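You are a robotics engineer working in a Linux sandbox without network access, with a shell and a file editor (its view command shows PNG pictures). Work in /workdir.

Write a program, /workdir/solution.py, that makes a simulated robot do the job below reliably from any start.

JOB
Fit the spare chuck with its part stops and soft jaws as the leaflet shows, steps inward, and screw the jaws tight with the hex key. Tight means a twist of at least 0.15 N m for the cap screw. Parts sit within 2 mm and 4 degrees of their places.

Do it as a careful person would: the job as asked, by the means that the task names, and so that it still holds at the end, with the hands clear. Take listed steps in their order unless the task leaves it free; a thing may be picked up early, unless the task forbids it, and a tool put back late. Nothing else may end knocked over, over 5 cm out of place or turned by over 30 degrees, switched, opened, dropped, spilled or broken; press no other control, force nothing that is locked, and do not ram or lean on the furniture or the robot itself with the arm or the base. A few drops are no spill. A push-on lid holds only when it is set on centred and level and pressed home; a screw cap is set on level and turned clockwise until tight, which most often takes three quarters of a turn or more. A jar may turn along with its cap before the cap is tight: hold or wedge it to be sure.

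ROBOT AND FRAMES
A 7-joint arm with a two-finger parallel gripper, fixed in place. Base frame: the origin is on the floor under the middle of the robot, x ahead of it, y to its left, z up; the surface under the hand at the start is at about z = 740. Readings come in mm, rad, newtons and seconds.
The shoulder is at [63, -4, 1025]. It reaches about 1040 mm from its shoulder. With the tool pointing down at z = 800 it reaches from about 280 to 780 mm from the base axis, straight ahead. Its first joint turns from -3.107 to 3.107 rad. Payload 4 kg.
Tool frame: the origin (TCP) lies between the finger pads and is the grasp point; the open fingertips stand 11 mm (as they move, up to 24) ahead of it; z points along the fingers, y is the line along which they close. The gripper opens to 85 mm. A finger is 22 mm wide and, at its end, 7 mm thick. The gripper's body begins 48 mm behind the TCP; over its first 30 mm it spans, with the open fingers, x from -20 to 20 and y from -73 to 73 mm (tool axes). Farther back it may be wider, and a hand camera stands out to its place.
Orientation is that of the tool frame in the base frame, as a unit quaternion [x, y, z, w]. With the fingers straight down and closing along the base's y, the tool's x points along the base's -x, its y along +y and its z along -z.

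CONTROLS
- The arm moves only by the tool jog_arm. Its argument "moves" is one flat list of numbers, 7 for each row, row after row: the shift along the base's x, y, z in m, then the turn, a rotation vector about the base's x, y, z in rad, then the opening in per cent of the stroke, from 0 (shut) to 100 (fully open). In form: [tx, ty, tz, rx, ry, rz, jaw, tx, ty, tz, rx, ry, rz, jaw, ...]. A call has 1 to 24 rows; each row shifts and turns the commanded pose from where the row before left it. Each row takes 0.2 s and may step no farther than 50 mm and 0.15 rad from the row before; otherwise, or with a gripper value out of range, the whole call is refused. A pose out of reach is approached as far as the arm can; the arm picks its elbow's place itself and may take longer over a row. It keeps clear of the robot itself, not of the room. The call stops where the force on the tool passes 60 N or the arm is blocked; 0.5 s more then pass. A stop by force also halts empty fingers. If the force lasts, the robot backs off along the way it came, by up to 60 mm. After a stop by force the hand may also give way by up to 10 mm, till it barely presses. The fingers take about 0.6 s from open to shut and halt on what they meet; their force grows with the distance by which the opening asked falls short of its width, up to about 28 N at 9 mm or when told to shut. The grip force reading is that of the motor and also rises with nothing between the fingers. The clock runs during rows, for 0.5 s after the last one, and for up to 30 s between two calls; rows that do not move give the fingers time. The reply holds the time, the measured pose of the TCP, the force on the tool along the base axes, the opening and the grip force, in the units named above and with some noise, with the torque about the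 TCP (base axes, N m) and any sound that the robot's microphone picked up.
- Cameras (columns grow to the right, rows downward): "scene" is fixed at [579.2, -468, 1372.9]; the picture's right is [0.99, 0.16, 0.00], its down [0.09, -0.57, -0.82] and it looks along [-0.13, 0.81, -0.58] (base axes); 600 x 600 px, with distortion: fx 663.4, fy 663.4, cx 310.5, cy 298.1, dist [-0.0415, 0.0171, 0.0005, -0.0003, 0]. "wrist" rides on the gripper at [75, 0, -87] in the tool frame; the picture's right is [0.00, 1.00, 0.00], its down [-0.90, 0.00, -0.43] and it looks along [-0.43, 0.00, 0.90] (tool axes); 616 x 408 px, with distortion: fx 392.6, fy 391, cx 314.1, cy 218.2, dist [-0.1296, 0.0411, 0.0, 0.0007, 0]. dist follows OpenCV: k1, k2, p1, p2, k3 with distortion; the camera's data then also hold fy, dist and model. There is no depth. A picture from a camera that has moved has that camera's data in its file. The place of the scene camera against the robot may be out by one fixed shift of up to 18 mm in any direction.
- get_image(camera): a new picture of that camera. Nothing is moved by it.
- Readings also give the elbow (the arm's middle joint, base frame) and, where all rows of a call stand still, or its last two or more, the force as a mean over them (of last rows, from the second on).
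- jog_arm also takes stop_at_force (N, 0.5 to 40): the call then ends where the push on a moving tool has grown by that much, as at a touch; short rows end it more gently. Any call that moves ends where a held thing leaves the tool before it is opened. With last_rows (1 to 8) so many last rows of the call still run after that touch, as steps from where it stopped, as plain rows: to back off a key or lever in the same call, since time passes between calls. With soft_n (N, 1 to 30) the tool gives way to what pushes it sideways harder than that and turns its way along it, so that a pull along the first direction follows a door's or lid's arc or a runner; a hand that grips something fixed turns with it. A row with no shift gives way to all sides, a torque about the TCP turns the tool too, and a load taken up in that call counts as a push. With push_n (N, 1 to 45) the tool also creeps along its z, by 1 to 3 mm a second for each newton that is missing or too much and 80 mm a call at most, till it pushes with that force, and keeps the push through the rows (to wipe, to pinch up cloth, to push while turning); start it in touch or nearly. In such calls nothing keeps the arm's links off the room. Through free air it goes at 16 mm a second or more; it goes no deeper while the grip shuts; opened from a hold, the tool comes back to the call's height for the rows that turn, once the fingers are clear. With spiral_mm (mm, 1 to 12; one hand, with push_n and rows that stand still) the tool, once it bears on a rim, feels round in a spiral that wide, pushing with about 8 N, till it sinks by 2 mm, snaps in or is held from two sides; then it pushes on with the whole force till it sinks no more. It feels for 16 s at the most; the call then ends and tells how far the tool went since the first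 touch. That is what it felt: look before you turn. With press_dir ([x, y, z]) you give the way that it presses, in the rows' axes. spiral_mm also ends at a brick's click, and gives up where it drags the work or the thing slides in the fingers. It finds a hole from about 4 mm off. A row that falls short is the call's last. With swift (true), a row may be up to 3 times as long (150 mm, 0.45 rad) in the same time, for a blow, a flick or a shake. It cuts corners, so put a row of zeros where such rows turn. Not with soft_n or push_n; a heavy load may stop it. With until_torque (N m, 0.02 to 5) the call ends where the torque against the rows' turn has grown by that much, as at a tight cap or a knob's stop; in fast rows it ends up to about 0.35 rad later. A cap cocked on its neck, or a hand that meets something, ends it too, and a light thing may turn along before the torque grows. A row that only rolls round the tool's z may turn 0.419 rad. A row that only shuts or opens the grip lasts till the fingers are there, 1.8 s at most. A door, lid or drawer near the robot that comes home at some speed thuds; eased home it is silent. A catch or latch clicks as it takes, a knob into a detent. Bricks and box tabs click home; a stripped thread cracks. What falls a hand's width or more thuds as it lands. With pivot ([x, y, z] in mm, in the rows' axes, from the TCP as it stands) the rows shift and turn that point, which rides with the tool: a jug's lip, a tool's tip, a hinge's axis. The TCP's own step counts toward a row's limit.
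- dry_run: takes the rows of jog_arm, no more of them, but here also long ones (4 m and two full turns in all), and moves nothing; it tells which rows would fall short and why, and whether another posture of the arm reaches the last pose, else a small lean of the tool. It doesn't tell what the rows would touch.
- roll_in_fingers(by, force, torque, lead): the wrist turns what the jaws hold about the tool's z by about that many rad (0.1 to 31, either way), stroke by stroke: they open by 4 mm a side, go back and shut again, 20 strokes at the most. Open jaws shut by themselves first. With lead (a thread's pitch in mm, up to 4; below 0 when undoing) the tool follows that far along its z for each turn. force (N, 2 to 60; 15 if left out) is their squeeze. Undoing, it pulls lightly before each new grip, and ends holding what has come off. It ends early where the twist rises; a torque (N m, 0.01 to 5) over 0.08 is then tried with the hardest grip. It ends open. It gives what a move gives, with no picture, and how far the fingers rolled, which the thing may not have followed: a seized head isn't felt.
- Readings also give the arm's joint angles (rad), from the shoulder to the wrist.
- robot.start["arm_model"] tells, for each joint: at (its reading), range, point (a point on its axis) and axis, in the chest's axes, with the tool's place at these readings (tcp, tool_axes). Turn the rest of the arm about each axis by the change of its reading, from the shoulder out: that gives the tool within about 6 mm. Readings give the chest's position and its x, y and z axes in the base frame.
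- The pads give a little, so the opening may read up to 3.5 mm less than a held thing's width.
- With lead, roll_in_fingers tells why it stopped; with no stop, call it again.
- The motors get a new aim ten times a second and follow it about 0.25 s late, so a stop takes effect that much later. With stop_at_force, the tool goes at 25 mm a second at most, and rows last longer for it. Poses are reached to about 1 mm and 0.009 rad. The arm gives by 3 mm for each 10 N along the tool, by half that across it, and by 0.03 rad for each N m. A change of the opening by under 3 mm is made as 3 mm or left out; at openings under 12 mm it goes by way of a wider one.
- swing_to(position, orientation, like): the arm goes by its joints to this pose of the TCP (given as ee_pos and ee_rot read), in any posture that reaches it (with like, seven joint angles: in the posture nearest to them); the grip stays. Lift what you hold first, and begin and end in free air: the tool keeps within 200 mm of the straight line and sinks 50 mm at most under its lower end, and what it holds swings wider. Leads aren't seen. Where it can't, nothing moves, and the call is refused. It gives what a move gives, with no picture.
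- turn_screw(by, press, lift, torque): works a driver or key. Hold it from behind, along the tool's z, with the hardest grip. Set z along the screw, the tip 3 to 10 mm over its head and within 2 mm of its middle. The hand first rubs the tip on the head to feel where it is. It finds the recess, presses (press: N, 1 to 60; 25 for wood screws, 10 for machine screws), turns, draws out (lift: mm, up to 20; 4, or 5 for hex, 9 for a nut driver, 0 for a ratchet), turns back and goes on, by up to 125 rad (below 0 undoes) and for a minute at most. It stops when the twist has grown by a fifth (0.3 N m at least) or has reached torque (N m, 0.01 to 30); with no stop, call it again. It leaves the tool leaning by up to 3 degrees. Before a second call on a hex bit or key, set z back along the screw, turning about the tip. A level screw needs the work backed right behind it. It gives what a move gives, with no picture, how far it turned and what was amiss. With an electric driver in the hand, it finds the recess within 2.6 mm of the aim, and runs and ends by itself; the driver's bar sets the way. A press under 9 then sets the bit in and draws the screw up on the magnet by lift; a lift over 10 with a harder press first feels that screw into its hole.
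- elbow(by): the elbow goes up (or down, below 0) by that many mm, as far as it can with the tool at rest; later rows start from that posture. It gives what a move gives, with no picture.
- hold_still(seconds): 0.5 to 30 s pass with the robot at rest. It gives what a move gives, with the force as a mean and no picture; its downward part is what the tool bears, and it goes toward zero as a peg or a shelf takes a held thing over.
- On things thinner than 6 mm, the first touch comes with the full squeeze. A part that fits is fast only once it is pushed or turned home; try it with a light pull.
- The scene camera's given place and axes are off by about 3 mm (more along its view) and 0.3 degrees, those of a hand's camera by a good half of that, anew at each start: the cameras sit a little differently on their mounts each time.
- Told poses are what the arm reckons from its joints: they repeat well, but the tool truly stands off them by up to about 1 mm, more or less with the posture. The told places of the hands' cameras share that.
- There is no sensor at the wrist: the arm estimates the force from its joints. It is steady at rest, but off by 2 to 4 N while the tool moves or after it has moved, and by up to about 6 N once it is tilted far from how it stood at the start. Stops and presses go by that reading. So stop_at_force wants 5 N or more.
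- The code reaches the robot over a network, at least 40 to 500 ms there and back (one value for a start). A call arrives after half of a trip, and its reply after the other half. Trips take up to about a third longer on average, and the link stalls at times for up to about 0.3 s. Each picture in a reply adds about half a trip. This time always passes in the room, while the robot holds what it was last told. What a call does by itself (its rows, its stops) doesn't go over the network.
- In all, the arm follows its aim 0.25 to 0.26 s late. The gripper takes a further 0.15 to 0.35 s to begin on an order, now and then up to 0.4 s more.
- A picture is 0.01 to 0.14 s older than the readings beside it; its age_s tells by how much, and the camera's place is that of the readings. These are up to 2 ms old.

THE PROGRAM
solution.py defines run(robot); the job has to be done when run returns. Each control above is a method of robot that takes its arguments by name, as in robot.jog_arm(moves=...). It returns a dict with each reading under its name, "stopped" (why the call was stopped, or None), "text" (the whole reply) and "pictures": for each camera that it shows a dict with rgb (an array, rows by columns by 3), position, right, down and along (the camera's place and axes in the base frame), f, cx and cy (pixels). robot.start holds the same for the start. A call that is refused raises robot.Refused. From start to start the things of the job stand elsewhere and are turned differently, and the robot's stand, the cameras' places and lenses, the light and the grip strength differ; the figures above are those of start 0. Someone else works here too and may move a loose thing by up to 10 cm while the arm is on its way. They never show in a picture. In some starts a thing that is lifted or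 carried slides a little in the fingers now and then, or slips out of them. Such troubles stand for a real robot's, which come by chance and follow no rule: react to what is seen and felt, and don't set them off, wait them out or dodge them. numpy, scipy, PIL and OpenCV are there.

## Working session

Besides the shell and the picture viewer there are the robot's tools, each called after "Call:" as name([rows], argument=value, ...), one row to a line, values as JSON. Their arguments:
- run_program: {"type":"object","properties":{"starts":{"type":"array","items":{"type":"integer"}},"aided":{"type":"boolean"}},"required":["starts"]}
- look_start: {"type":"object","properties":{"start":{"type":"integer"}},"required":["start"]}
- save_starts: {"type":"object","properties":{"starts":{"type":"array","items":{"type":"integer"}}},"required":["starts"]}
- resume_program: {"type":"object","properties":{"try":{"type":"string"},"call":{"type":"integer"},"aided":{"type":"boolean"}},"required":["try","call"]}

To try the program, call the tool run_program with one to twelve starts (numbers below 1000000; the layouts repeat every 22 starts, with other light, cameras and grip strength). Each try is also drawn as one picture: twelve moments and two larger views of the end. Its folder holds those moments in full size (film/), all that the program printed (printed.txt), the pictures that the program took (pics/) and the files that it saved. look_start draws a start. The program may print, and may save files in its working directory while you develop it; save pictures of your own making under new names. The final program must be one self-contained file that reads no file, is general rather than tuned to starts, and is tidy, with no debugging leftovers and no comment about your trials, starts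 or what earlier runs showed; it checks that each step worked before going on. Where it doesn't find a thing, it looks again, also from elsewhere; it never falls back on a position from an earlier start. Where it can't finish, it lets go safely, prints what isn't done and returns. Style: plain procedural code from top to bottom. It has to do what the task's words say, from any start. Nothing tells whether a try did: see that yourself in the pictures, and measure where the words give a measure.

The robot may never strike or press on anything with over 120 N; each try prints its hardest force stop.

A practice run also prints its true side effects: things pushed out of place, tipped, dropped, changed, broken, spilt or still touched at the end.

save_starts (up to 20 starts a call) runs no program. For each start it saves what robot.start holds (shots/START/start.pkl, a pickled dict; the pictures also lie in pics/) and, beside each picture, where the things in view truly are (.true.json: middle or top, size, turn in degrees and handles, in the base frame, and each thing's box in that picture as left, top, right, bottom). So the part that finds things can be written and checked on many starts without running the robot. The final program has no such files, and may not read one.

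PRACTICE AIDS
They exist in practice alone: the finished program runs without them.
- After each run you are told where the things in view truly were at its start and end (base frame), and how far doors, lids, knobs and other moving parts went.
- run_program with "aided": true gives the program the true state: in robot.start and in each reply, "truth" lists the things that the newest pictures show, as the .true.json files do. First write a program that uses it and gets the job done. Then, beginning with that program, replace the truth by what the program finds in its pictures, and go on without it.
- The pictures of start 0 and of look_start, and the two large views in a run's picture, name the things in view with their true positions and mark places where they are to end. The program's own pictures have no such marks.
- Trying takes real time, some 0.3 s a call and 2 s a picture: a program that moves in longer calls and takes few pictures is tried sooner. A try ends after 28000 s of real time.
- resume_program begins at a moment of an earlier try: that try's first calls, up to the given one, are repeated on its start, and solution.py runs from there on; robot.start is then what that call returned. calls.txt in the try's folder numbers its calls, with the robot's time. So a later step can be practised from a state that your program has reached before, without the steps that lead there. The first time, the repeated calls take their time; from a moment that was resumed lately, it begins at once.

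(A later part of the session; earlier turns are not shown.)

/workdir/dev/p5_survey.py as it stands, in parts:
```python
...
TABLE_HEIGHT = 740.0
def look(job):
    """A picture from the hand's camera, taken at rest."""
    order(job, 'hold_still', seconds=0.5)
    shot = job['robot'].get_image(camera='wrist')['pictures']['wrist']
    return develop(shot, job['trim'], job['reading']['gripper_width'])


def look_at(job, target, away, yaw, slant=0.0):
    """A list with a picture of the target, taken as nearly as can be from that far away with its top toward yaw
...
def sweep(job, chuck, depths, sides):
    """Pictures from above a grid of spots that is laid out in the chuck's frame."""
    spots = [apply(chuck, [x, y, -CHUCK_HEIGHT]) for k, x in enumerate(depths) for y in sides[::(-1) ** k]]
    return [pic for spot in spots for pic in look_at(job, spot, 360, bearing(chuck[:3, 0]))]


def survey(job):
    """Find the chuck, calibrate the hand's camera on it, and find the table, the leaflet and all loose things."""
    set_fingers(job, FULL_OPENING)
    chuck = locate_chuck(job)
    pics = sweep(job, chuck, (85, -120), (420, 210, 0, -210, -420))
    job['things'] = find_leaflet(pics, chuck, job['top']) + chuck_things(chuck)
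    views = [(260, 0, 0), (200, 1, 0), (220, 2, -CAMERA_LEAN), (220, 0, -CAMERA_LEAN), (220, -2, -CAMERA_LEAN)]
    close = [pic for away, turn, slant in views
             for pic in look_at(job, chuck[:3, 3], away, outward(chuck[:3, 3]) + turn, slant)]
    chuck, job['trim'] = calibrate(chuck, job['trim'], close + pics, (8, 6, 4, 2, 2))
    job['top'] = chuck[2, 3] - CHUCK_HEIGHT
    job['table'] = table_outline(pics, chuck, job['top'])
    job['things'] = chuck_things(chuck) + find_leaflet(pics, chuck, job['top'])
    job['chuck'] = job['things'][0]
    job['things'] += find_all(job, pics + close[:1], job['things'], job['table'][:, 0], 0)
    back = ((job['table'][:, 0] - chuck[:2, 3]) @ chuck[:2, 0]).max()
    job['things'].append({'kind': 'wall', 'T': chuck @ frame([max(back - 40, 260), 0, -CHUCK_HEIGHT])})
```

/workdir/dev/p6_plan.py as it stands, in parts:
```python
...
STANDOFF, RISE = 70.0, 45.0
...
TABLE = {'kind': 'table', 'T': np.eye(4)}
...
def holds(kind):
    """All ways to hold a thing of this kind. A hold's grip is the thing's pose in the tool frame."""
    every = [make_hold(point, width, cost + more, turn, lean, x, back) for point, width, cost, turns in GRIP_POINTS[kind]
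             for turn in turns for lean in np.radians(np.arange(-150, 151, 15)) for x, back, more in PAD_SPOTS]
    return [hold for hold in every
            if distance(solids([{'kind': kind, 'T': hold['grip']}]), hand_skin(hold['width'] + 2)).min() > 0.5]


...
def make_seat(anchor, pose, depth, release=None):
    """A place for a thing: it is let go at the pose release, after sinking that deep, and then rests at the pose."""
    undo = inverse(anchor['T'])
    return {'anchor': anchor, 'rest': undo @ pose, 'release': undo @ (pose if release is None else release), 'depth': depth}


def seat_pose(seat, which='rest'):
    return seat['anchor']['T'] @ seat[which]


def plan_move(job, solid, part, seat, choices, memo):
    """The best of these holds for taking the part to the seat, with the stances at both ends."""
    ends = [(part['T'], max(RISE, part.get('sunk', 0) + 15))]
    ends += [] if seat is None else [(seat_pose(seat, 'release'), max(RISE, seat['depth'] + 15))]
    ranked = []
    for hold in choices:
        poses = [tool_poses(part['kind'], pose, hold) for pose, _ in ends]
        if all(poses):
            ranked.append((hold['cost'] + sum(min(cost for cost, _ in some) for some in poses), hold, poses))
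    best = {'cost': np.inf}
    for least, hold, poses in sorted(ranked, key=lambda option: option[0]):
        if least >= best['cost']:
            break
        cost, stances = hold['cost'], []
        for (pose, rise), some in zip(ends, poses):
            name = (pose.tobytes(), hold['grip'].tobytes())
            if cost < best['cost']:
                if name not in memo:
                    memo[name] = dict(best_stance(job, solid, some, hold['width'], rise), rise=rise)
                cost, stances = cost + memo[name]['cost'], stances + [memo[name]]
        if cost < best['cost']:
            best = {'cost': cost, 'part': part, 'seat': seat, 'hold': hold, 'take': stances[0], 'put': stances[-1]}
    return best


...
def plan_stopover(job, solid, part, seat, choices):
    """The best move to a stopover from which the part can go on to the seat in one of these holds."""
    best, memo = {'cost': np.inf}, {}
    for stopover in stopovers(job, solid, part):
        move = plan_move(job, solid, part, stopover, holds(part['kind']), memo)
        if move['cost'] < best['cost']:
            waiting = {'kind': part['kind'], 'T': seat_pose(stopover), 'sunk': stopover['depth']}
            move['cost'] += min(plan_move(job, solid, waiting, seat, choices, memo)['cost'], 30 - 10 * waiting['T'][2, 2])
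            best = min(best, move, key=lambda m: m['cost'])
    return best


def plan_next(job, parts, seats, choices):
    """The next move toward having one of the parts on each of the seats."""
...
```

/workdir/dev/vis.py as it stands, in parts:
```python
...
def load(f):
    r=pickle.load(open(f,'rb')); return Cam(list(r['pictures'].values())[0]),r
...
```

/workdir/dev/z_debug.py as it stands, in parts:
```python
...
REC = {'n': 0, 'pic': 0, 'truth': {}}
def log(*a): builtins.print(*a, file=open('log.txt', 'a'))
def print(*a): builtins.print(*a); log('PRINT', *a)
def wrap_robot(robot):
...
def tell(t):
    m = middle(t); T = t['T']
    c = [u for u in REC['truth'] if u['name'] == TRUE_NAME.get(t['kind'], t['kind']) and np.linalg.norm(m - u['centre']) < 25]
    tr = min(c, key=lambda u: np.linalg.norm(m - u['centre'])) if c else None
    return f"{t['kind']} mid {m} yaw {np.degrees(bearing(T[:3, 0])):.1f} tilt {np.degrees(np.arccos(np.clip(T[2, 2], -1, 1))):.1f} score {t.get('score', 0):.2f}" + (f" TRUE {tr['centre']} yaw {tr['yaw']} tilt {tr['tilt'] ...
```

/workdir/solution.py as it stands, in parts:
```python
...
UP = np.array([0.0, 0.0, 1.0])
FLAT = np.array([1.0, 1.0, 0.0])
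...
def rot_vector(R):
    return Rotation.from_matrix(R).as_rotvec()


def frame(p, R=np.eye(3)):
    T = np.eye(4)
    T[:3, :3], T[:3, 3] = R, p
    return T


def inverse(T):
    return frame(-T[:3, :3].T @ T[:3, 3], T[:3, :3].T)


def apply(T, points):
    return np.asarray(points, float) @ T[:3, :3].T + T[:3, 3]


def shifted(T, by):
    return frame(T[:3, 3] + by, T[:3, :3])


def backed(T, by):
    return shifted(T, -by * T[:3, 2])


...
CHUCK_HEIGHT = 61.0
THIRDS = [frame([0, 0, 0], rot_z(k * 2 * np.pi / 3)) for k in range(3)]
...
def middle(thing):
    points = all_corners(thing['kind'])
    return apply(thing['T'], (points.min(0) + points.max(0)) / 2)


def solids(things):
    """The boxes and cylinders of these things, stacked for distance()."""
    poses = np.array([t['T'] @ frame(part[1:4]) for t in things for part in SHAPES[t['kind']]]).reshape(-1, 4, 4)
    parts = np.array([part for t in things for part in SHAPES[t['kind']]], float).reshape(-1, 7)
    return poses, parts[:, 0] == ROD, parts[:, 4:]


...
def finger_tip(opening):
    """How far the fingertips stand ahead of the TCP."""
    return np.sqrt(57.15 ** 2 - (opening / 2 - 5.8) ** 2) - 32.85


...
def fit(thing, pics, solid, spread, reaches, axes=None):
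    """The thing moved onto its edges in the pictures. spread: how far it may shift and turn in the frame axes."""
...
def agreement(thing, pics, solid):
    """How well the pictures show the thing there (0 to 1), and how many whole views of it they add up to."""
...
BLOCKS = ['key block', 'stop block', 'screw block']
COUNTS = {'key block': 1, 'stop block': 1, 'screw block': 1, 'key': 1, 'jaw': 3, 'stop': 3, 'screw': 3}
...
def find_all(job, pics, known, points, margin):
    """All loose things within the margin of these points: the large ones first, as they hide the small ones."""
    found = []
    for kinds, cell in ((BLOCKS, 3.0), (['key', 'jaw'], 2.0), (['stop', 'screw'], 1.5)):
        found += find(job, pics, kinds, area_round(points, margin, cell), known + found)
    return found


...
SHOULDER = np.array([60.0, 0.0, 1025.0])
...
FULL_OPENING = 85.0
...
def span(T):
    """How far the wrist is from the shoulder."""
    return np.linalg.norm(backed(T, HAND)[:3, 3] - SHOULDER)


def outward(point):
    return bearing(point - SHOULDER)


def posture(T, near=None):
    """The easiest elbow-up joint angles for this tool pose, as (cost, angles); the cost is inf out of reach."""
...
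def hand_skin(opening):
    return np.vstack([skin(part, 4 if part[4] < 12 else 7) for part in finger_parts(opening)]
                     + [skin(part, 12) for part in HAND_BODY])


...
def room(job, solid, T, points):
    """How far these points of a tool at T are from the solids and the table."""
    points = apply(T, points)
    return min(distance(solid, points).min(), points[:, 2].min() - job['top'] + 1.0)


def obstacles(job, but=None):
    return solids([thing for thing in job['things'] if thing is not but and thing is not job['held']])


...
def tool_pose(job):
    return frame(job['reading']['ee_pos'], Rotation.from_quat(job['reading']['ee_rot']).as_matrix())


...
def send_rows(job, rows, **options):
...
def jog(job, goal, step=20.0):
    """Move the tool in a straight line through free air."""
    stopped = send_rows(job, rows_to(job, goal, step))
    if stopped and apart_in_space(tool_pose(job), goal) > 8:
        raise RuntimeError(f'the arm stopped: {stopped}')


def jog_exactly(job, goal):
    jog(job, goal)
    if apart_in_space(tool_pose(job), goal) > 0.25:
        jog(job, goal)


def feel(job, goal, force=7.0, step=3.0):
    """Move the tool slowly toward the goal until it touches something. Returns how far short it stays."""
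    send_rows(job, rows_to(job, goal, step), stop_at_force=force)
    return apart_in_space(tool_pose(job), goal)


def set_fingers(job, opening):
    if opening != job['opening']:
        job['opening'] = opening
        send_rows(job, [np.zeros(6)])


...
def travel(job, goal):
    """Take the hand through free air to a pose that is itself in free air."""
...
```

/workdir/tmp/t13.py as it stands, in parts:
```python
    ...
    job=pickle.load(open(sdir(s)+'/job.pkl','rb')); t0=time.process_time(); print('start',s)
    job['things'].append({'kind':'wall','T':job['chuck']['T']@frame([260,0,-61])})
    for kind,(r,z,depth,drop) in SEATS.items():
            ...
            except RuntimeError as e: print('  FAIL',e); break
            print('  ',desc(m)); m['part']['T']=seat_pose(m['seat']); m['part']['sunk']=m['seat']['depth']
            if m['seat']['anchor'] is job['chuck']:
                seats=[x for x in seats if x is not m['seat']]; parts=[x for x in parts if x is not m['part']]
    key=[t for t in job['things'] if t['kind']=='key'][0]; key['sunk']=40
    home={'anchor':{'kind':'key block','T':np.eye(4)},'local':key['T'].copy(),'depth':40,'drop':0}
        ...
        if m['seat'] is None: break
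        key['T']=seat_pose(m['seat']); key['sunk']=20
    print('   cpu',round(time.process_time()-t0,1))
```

```bash
cd /workdir && python - <<'E'
p='/workdir/dev/p5_survey.py'; s=open(p).read()
s=s.replace('''    back = ((job['table'][:, 0] - chuck[:2, 3]) @ chuck[:2, 0]).max()
    job['things'].append({'kind': 'wall', 'T': chuck @ frame([max(back - 40, 260), 0, -CHUCK_HEIGHT])})
''','''    depths = [((job['table'][:, 0] - chuck[:2, 3]) @ chuck[:2, 0]).max() - 40, 260]
    depths += [apply(inverse(chuck), middle(thing))[0] + 110 for thing in job['things'] if thing['kind'] in COUNTS]
    job['things'].append({'kind': 'wall', 'T': chuck @ frame([max(depths), 0, -CHUCK_HEIGHT])})
''')
open(p,'w').write(s)
p='/workdir/dev/p6_plan.py'; s=open(p).read()
s=s.replace("ends = [(part['T'], max(RISE, part.get('sunk', 0) + 15))]","ends = [(part['T'], max(RISE, part['seat']['depth'] + 15) if part.get('seat') else RISE)]")
s=s.replace("'sunk': stopover['depth']}","'seat': stopover}")
open(p,'w').write(s)
E
sed -i "s/m\['part'\]\['sunk'\]=m\['seat'\]\['depth'\]/m['part']['seat']=m['seat']/; s/key\['sunk'\]=40/key['seat']={'depth':40}/; s/key\['sunk'\]=20/key['seat']=m['seat']/; s/frame(\[260,0,-61\])/frame([330,0,-61])/" tmp/t13.py
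cat > dev/p7_handle.py <<'E'


# ---------------------------------------------------------------- picking and placing

def of_kind(job, kind):
    return [thing for thing in job['things'] if thing['kind'] == kind]


def refit_anchor(job, anchor, pics):
    """The chuck or a block as these pictures show it, which takes out the arm's own error in that posture."""
    if anchor is TABLE:
        return anchor
    solid = solids([thing for thing in job['things'] if thing is not anchor and thing['kind'] != 'master jaw'])
    spread = [1, 1, 0.5, 0, 0, 0.002] if anchor['kind'] == 'chuck' else [2, 2, 0.3, 0, 0, 0.02]
    seen = fit(anchor, pics, solid, spread, (6, 4, 3))
    score, views = agreement(seen, pics, solid)
    log('  anchor', anchor['kind'], seen['T'][:3, 3] - anchor['T'][:3, 3], round(score, 2), round(views, 2))
    if score < 0.3 and views > 0.3 and anchor['kind'] != 'chuck':
        raise RuntimeError(f"the {anchor['kind']} is not where it was")
    return seen if score > 0.4 and views > 0.15 else anchor


def refit(job, thing, pics):
    """The thing as these pictures show it near its known pose, with a score and the number of views."""
    solid, seat = obstacles(job, thing), thing.get('seat')
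    if seat and seat['anchor']['kind'] in BLOCKS:
        motion = refit_anchor(job, seat['anchor'], pics)['T'] @ inverse(seat['anchor']['T'])
        thing, tilt = dict(thing, T=motion @ thing['T']), 1.5 / seat['depth']
        pivot = frame(apply(thing['T'], seat['depth'] / 2 * UP))
        seen = fit(thing, pics, solid, [0.4, 0.4, 0, tilt, tilt, 0.1], (12, 8, 5, 3), pivot)
    else:
        seen = fit(thing, pics, solid, [3, 3, 0, 0, 0, 0.1], (8, 5, 3))
    score, views = agreement(seen, pics, solid)
    return dict(seen, score=score, views=views)


def check_grip(job, pics):
    """Measure how the held thing lies between the fingers, as it may have slid or swung there."""
    held, tool, solid = job['held'], tool_pose(job), obstacles(job)
    pads = tool @ frame([0, 0, finger_tip(held['width']) - 8])
    seen = fit(held, pics, solid, [2, 0.3, 2, 0, 0.1, 0], (8, 5, 3), pads)
    change = inverse(pads) @ seen['T'] @ inverse(held['T']) @ pads
    log('  grip', change[:3, 3], np.degrees(rot_vector(change[:3, :3])), 'tip', seen['T'][:3, 3] - held['T'][:3, 3], np.round(agreement(held, pics, solid), 2), np.round(agreement(seen, pics, solid), 2))
    log('   ', tell(held))
    note('grip', job, pics)


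def take(job, move):
    """Look at the part from close by, grip it and lift it."""
    part, hold, stance = move['part'], move['hold'], move['take']
    set_fingers(job, stance['opening'])
    travel(job, backed(stance['T'], STANDOFF))
    pics = [look(job)]
    seen = refit(job, part, pics)
    log('  seen', seen['T'][:3, 3] - part['T'][:3, 3], round(seen['views'], 2), tell(seen))
    note('take', job, pics, part=part)
    if seen['score'] < 0.4 and seen['views'] > 0.2:
        raise RuntimeError(f"the {part['kind']} is not where it was")
    goal = seen['T'] @ inverse(part['T']) @ stance['T'] if seen['views'] > 0.2 else stance['T']
    part['T'] = goal @ hold['grip']
    jog(job, backed(goal, 45))
    if feel(job, backed(goal, 12), step=5) > 3:
        raise RuntimeError('the fingers met something')
    jog_exactly(job, backed(goal, 12))
    if feel(job, goal) > 2.5:
        raise RuntimeError('the fingers met something')
    missed = (goal[:3, 3] - tool_pose(job)[:3, 3]) @ goal[:3, :3] * [1, 0, 1]
    set_fingers(job, 0.0)
    width = job['reading']['gripper_width']
    if not -3.5 < width - hold['width'] < 2:
        raise RuntimeError(f"the {part['kind']} was not caught")
    part.update(grip=shifted(hold['grip'], missed), width=width, seat=None)
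    job['held'] = part
    jog(job, shifted(tool_pose(job), stance['rise'] * UP), 8)


def sink(job, goal, slack):
    """Lower what is held to the goal, feeling round for the hole if it meets a rim. Tells whether it got there."""
    feel(job, shifted(goal, -1.5 * UP), force=8.0, step=2.5)
    log('  sunk', tool_pose(job)[:3, 3] - goal[:3, 3])
    if tool_pose(job)[2, 3] - goal[2, 3] > slack:
        send_rows(job, [np.zeros(6)] * 2, push_n=10, spiral_mm=4, press_dir=[0, 0, -1])
        log('  spiral', tool_pose(job)[:3, 3] - goal[:3, 3])
    return tool_pose(job)[2, 3] - goal[2, 3] < slack + 1


def let_go(job, opening):
    job['held'] = None
    set_fingers(job, opening)
    here = tool_pose(job)
    jog(job, backed(here, 20), 5)
    jog(job, backed(here, STANDOFF))


def put(job, move):
    """Carry the held part over its seat, aim it by a picture, set it in and let go."""
    part, seat, stance = move['part'], move['seat'], move['put']
    release = inverse(seat['anchor']['T']) @ stance['T'] @ move['hold']['grip']
    travel(job, shifted(stance['T'], stance['rise'] * UP))
    for _ in range(3):
        pics = [look(job)]
        check_grip(job, pics)
        goal = refit_anchor(job, seat['anchor'], pics)['T'] @ release @ inverse(part['grip'])
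        hover = shifted(goal, (seat['depth'] + 4) * UP)
        jog(job, shifted(hover, 10 * UP))
        if feel(job, hover) < 2.5:
            jog_exactly(job, hover)
            if sink(job, goal, 1.5 if part['kind'] == 'jaw' else 3.0):
                break
        jog(job, shifted(tool_pose(job), 10 * UP), 5)
        jog(job, shifted(goal, stance['rise'] * UP))
    else:
        raise RuntimeError(f"the {part['kind']} does not go in")
    let_go(job, stance['opening'])
    part.update(T=seat_pose(seat), seat=seat)
    pics = [look(job)]
    seen = fit(part, pics, obstacles(job, part), [2, 2, 2, 0.03, 0.03, 0.05], (6, 4, 3))
    log('  placed', seen['T'][:3, 3] - part['T'][:3, 3], np.round(agreement(seen, pics, obstacles(job, part)), 2), tell(seen))
    note('placed', job, pics, part=part)


def back_off(job):
    """Take the hand out from among the things, along its fingers or upward."""
    here, solid, points = tool_pose(job), obstacles(job), hand_skin(round(job['reading']['gripper_width']))
    ways = [backed(here, 60), shifted(here, 60 * UP)]
    jog(job, max(ways, key=lambda T: room(job, solid, shifted(here, (T[:3, 3] - here[:3, 3]) / 3), points) - 50 * (span(T) > REACH)), 10)


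def restock(job, pics, points, margin):
    """Bring the list of things up to date with these pictures."""
    for thing in [thing for thing in job['things'] if thing['kind'] in COUNTS]:
        if not (thing.get('seat') and thing['seat']['anchor'] is job['chuck']):
            seen = refit(job, thing, pics)
            if seen['views'] > 0.5 and seen['score'] < 0.45:
                log('  gone', tell(seen))
                job['things'] = [other for other in job['things'] if other is not thing]
            elif seen['views'] > 0.9:
                thing['T'] = seen['T']
    found = find_all(job, pics, job['things'], points, margin)
    for t in found: log('  found', tell(t))
    job['things'] += found


def missing(job):
    return [kind for kind, count in COUNTS.items() if len(of_kind(job, kind)) < count]


def recover(job):
    """After a trouble: empty the hand, then look afresh at the things round that place, or at the whole table."""
    held, spot = job['held'], apply(tool_pose(job), [0, 0, 50]) * FLAT + job['top'] * UP
    job['held'] = None
    job['things'] = [thing for thing in job['things'] if thing is not held]
    set_fingers(job, min(max(job['opening'], job['reading']['gripper_width'] + 8), FULL_OPENING))
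    back_off(job)
    set_fingers(job, FULL_OPENING)
    pics = [pic for turn in (0, 1.6, -1.6) for pic in look_at(job, spot, 330, outward(spot) + turn, -0.3 * bool(turn))]
    note('recover', job, pics)
    restock(job, pics, [spot], 220)
    if missing(job):
        restock(job, pics + sweep(job, job['chuck']['T'], (85, -120), (420, 210, 0, -210, -420)), job['table'][:, 0], 0)


def persist(job, step, *arguments):
    """Do a step, and after a trouble look again and start it anew."""
    for _ in range(4):
        try:
            return step(job, *arguments)
        except RuntimeError as trouble:
            print(f'{trouble}: looking again')
            recover(job)
    return step(job, *arguments)


def fit_parts(job, kind):
    """Put a part of this kind on each of its seats on the chuck."""
    for _ in range(12):
        parts = of_kind(job, kind)
        seats = [seat for seat in job['seats'][kind] if not any(part.get('seat') is seat for part in parts)]
        loose = [part for part in parts if not any(part.get('seat') is seat for seat in job['seats'][kind])]
        if not seats:
            return
        if not loose:
            raise RuntimeError(f'a {kind} is missing')
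        move = plan_next(job, loose, seats, holds(kind))
        log('MOVE', desc(move)); milestone(job)
        take(job, move)
        put(job, move)
    raise RuntimeError(f'the {kind}s are not all in place')
E
cat >> dev/z_debug.py <<'E'
def desc(m):
    g=m['hold']['grip']; o=f"{m['part']['kind']:5s} r{np.linalg.norm((m['part']['T'][:3,3]-SHOULDER)[:2]):.0f} cost {m['cost']:.1f} w{m['hold']['width']} hc{m['hold']['cost']}"
    for e in ('take','put'):
        T=m[e]['T']; o+=f" | {e} c{m[e]['cost']:.1f} lean {np.degrees(np.arccos(-T[2,2])):.0f} open {m[e]['opening']} span {span(T):.0f}"
    return o+' -> '+(m['seat']['anchor']['kind'] if m['seat'] else 'hand')
def milestone(job):
    log('MILESTONE', REC['n']); pickle.dump({k: v for k, v in job.items() if k not in ('robot', 'reading')}, open(f"job_{REC['n']}.pkl", 'wb'))
def note(what, job, pics, **more):
    state = {k: v for k, v in job.items() if k != 'robot'}
    state['reading'] = {k: v for k, v in job['reading'].items() if k not in ('pictures', 'text')}
    pickle.dump((what, REC['pic'] - len(pics), len(pics), state, more), open('notes.pkl', 'ab'))
def restore(robot, f):
    job = pickle.load(open(f, 'rb')); job.update(robot=robot, reading=robot.start); REC['n'] = int(f.split('_')[-1][:-4]); return job
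E
cat > tmp/x2.py <<'E'

SEATS = {'stop': (-35.06, -13, 13, 0), 'jaw': (52.3, 6, 3.5, 0), 'screw': (52.3, 3, 20, 14)}
def run(robot):
    robot = wrap_robot(robot)
    job = {'robot': robot, 'reading': robot.start, 'opening': FULL_OPENING, 'trim': np.eye(4), 'top': TABLE_HEIGHT, 'things': [], 'held': None}
    try:
        survey(job)
        for t in job['things']: log(tell(t))
        chuck = job['chuck']
        job['seats'] = {kind: [make_seat(chuck, chuck['T'] @ third @ frame([r, 0, z]), depth, chuck['T'] @ third @ frame([r, 0, z + drop])) for third in THIRDS] for kind, (r, z, depth, drop) in SEATS.items()}
        for kind in SEATS: persist(job, fit_parts, kind)
        milestone(job)
        look_at(job, chuck['T'][:3, 3], 300, outward(chuck['T'][:3, 3]))
        print('t', job['reading']['t'], 'cpu', time.process_time())
    except Exception: print(traceback.format_exc())
E
sed -i "s/^TABLE = .*/TABLE = {'kind': 'table', 'T': np.eye(4)}/" dev/p6_plan.py; sed -i "s/if anchor is TABLE:/if anchor['kind'] == 'table':/" dev/p7_handle.py
cat dev/p*_*.py dev/z_debug.py tmp/x2.py > solution.py && python -c "import ast;ast.parse(open('solution.py').read())" && OMP_NUM_THREADS=1 python tmp/t13.py 9 | cut -c1-140
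```

```text
start 9
   stop  r540 cost 0.4 w16 hc0 | take c0.0 lean 0 open 30 span 545 | put c0.4 lean 0 open 30 span 450 -> chuck
   stop  r617 cost 0.4 w16 hc0 | take c0.0 lean 0 open 30 span 621 | put c0.4 lean 0 open 30 span 412 -> chuck
   stop  r688 cost 0.5 w16 hc0 | take c0.1 lean 15 open 30 span 641 | put c0.4 lean 15 open 30 span 520 -> chuck
   jaw   r754 cost 0.2 w26 hc0 | take c0.1 lean 15 open 40 span 678 | put c0.1 lean 15 open 40 span 447 -> chuck
   jaw   r304 cost 0.9 w26 hc0 | take c0.6 lean 15 open 40 span 358 | put c0.4 lean 15 open 40 span 570 -> chuck
   jaw   r590 cost 1.5 w26 hc0 | take c1.4 lean 0 open 34 span 593 | put c0.1 lean 0 open 40 span 406 -> chuck
   screw r454 cost 2.9 w13 hc0.7 | take c0.7 lean 40 open 27 span 405 | put c1.5 lean 45 open 27 span 403 -> chuck
   screw r420 cost 4.2 w13 hc0.7 | take c0.5 lean 5 open 27 span 440 | put c3.0 lean 90 open 27 span 479 -> chuck
   screw r452 cost 7.9 w7.4 hc5.5 | take c0.0 lean 5 open 21.4 span 454 | put c0.0 lean 5 open 21.4 span 569 -> table
   screw r564 cost 2.4 w13 hc0.7 | take c1.3 lean 55 open 27 span 586 | put c0.4 lean 30 open 27 span 534 -> chuck
   key   r546 cost 0.0 w16 hc0 | take c0.0 lean 0 open 30 span 559 | put c0.0 lean 0 open 30 span 559 -> hand
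   cpu 17.6
```

Call:
run_program(starts=[0,5,13], aided=true)

```text
start 0: the program ran to its end; ended at 468 s after 220 calls; force stops 0; side effects: none; picture: runs/017_start0/film.png
truly, at the start (base frame, mm): part stop middle [428.0, 301.0, 760.0], turned -2.0 degrees; soft jaw middle [418.0, 507.0, 755.0], turned -5.0 degrees; part stop middle [461.0, 181.0, 760.0], turned 134.0 degrees; soft jaw middle [305.0, 325.0, 755.0], turned 65.0 degrees; part stop middle [488.0, 407.0, 760.0], turned 87.0 degrees; soft jaw middle [622.0, 421.0, 755.0], turned 132.0 degrees; cap screw middle [572.0, 44.0, 745.0], turned -33.0 degrees; cap screw middle [720.0, 164.0, 745.0], turned 86.0 degrees; cap screw middle [489.0, 213.0, 745.0], turned -165.0 degrees; stop block middle [332.0, 403.0, 751.0], turned -45.0 degrees; hex key middle [782.0, 270.0, 793.0], turned -33.0 degrees; key block middle [782.0, 270.0, 763.0], turned -33.0 degrees
truly, at the end (base frame, mm): part stop middle [548.0, 265.0, 808.0], turned 122.0 degrees; soft jaw middle [372.0, 434.0, 755.0], turned 46.0 degrees; part stop middle [564.0, 324.0, 808.0], turned 103.0 degrees; soft jaw middle [610.0, 327.0, 822.0], turned 45.0 degrees; part stop middle [606.0, 281.0, 808.0], turned -48.0 degrees; soft jaw middle [622.0, 421.0, 755.0], turned 132.0 degrees; cap screw middle [572.0, 44.0, 745.0], turned -33.0 degrees; cap screw middle [720.0, 164.0, 745.0], turned 86.0 degrees; cap screw middle [489.0, 213.0, 745.0], turned -165.0 degrees; hex key middle [782.0, 270.0, 793.0], turned -33.0 degrees; key block middle [782.0, 270.0, 763.0], turned -33.0 degrees; screw block middle [686.0, 50.0, 753.0], turned -45.0 degrees; stop block middle [332.0, 403.0, 751.0], turned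 -45.0 degrees; leaflet middle [747.0, 568.0, 873.0], turned -53.0 degrees
the jaw was not caught: looking again
the jaw slipped: looking again
no way to grip the jaw: looking again
no way to grip the jaw: looking again
Traceback (most recent call last):
  File "solution.py", line 1356, in run
    for kind in SEATS: persist(job, fit_parts, kind)
                       ~~~~~~~^^^^^^^^^^^^^^^^^^^^^^
  File "solution.py", line 1283, in persist
    return step(job, *arguments)
  File "solution.py", line 1296, in fit_parts
    move = plan_next(job, loose, seats, holds(kind))
  File "solution.py", line 1111, in plan_next
    raise RuntimeError(f"no way to grip the {parts[i]['kind']}")
RuntimeError: no way to grip the jaw

start 5: the program ran to its end; ended at 546 s after 301 calls; force stops 0; side effects: none; picture: runs/017_start5/film.png
truly, at the start (base frame, mm): part stop middle [416.0, 528.0, 760.0], turned 23.0 degrees; soft jaw middle [663.0, 474.0, 755.0], turned -128.0 degrees; part stop middle [436.0, 312.0, 760.0], turned 67.0 degrees; soft jaw middle [466.0, 579.0, 755.0], turned 175.0 degrees; part stop middle [481.0, 352.0, 760.0], turned -94.0 degrees; soft jaw middle [673.0, 374.0, 755.0], turned -141.0 degrees; cap screw middle [439.0, -44.0, 745.0], turned 166.0 degrees; cap screw middle [539.0, -35.0, 767.0], turned -53.0 degrees; cap screw middle [586.0, -159.0, 745.0], turned -175.0 degrees; screw block middle [524.0, 8.0, 753.0], turned -71.0 degrees; hex key middle [704.0, 20.0, 793.0], turned -120.0 degrees; key block middle [704.0, 20.0, 763.0], turned -120.0 degrees
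truly, at the end (base frame, mm): part stop middle [627.0, 169.0, 808.0], turned 8.0 degrees; soft jaw middle [584.0, 154.0, 822.0], turned -120.0 degrees; part stop middle [575.0, 200.0, 808.0], turned -66.0 degrees; soft jaw middle [663.0, 199.0, 822.0], turned 0.0 degrees; part stop middle [627.0, 230.0, 808.0], turned 117.0 degrees; soft jaw middle [584.0, 245.0, 822.0], turned 120.0 degrees; cap screw middle [662.0, 200.0, 826.0], turned 103.0 degrees; cap screw middle [584.0, 155.0, 826.0], turned -176.0 degrees; cap screw middle [584.0, 245.0, 826.0], turned 178.0 degrees; hex key middle [704.0, 20.0, 793.0], turned -120.0 degrees; screw block middle [524.0, 8.0, 753.0], turned -71.0 degrees; key block middle [704.0, 20.0, 763.0], turned -120.0 degrees; stop block middle [520.0, 450.0, 751.0], turned -90.0 degrees; leaflet middle [957.0, 264.0, 873.0], turned -87.0 degrees
t 545.4 cpu 24.598551466

start 13: the program ran to its end; ended at 723 s after 384 calls; force stops 0; side effects: none; picture: runs/017_start13/film.png
truly, at the start (base frame, mm): part stop middle [601.0, 270.0, 760.0], turned 177.0 degrees; soft jaw middle [603.0, 547.0, 755.0], turned 108.0 degrees; part stop middle [489.0, 229.0, 760.0], turned 105.0 degrees; soft jaw middle [727.0, 525.0, 755.0], turned 75.0 degrees; part stop middle [680.0, 236.0, 772.0], turned 157.0 degrees; soft jaw middle [789.0, 338.0, 755.0], turned 124.0 degrees; cap screw middle [513.0, 117.0, 745.0], turned -160.0 degrees; cap screw middle [494.0, 182.0, 745.0], turned 180.0 degrees; cap screw middle [663.0, -191.0, 745.0], turned -75.0 degrees; screw block middle [570.0, -100.0, 753.0], turned -90.0 degrees; hex key middle [746.0, -106.0, 793.0], turned -65.0 degrees
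truly, at the end (base frame, mm): part stop middle [677.0, 119.0, 808.0], turned -119.0 degrees; soft jaw middle [634.0, 196.0, 822.0], turned 120.0 degrees; part stop middle [677.0, 180.0, 808.0], turned 119.0 degrees; soft jaw middle [713.0, 150.0, 822.0], turned 0.0 degrees; part stop middle [625.0, 150.0, 808.0], turned -98.0 degrees; soft jaw middle [642.0, 119.0, 822.0], turned -120.0 degrees; cap screw middle [513.0, 117.0, 745.0], turned -160.0 degrees; cap screw middle [663.0, -191.0, 745.0], turned -75.0 degrees; stop block middle [570.0, 400.0, 751.0], turned -90.0 degrees
the jaw does not go in: looking again
a jaw is missing: looking again
a jaw is missing: looking again
a jaw is missing: looking again
Traceback (most recent call last):
  File "solution.py", line 1356, in run
    for kind in SEATS: persist(job, fit_parts, kind)
                       ~~~~~~~^^^^^^^^^^^^^^^^^^^^^^
  File "solution.py", line 1283, in persist
    return step(job, *arguments)
  File "solution.py", line 1295, in fit_parts
    raise RuntimeError(f'a {kind} is missing')
RuntimeError: a jaw is missing
```

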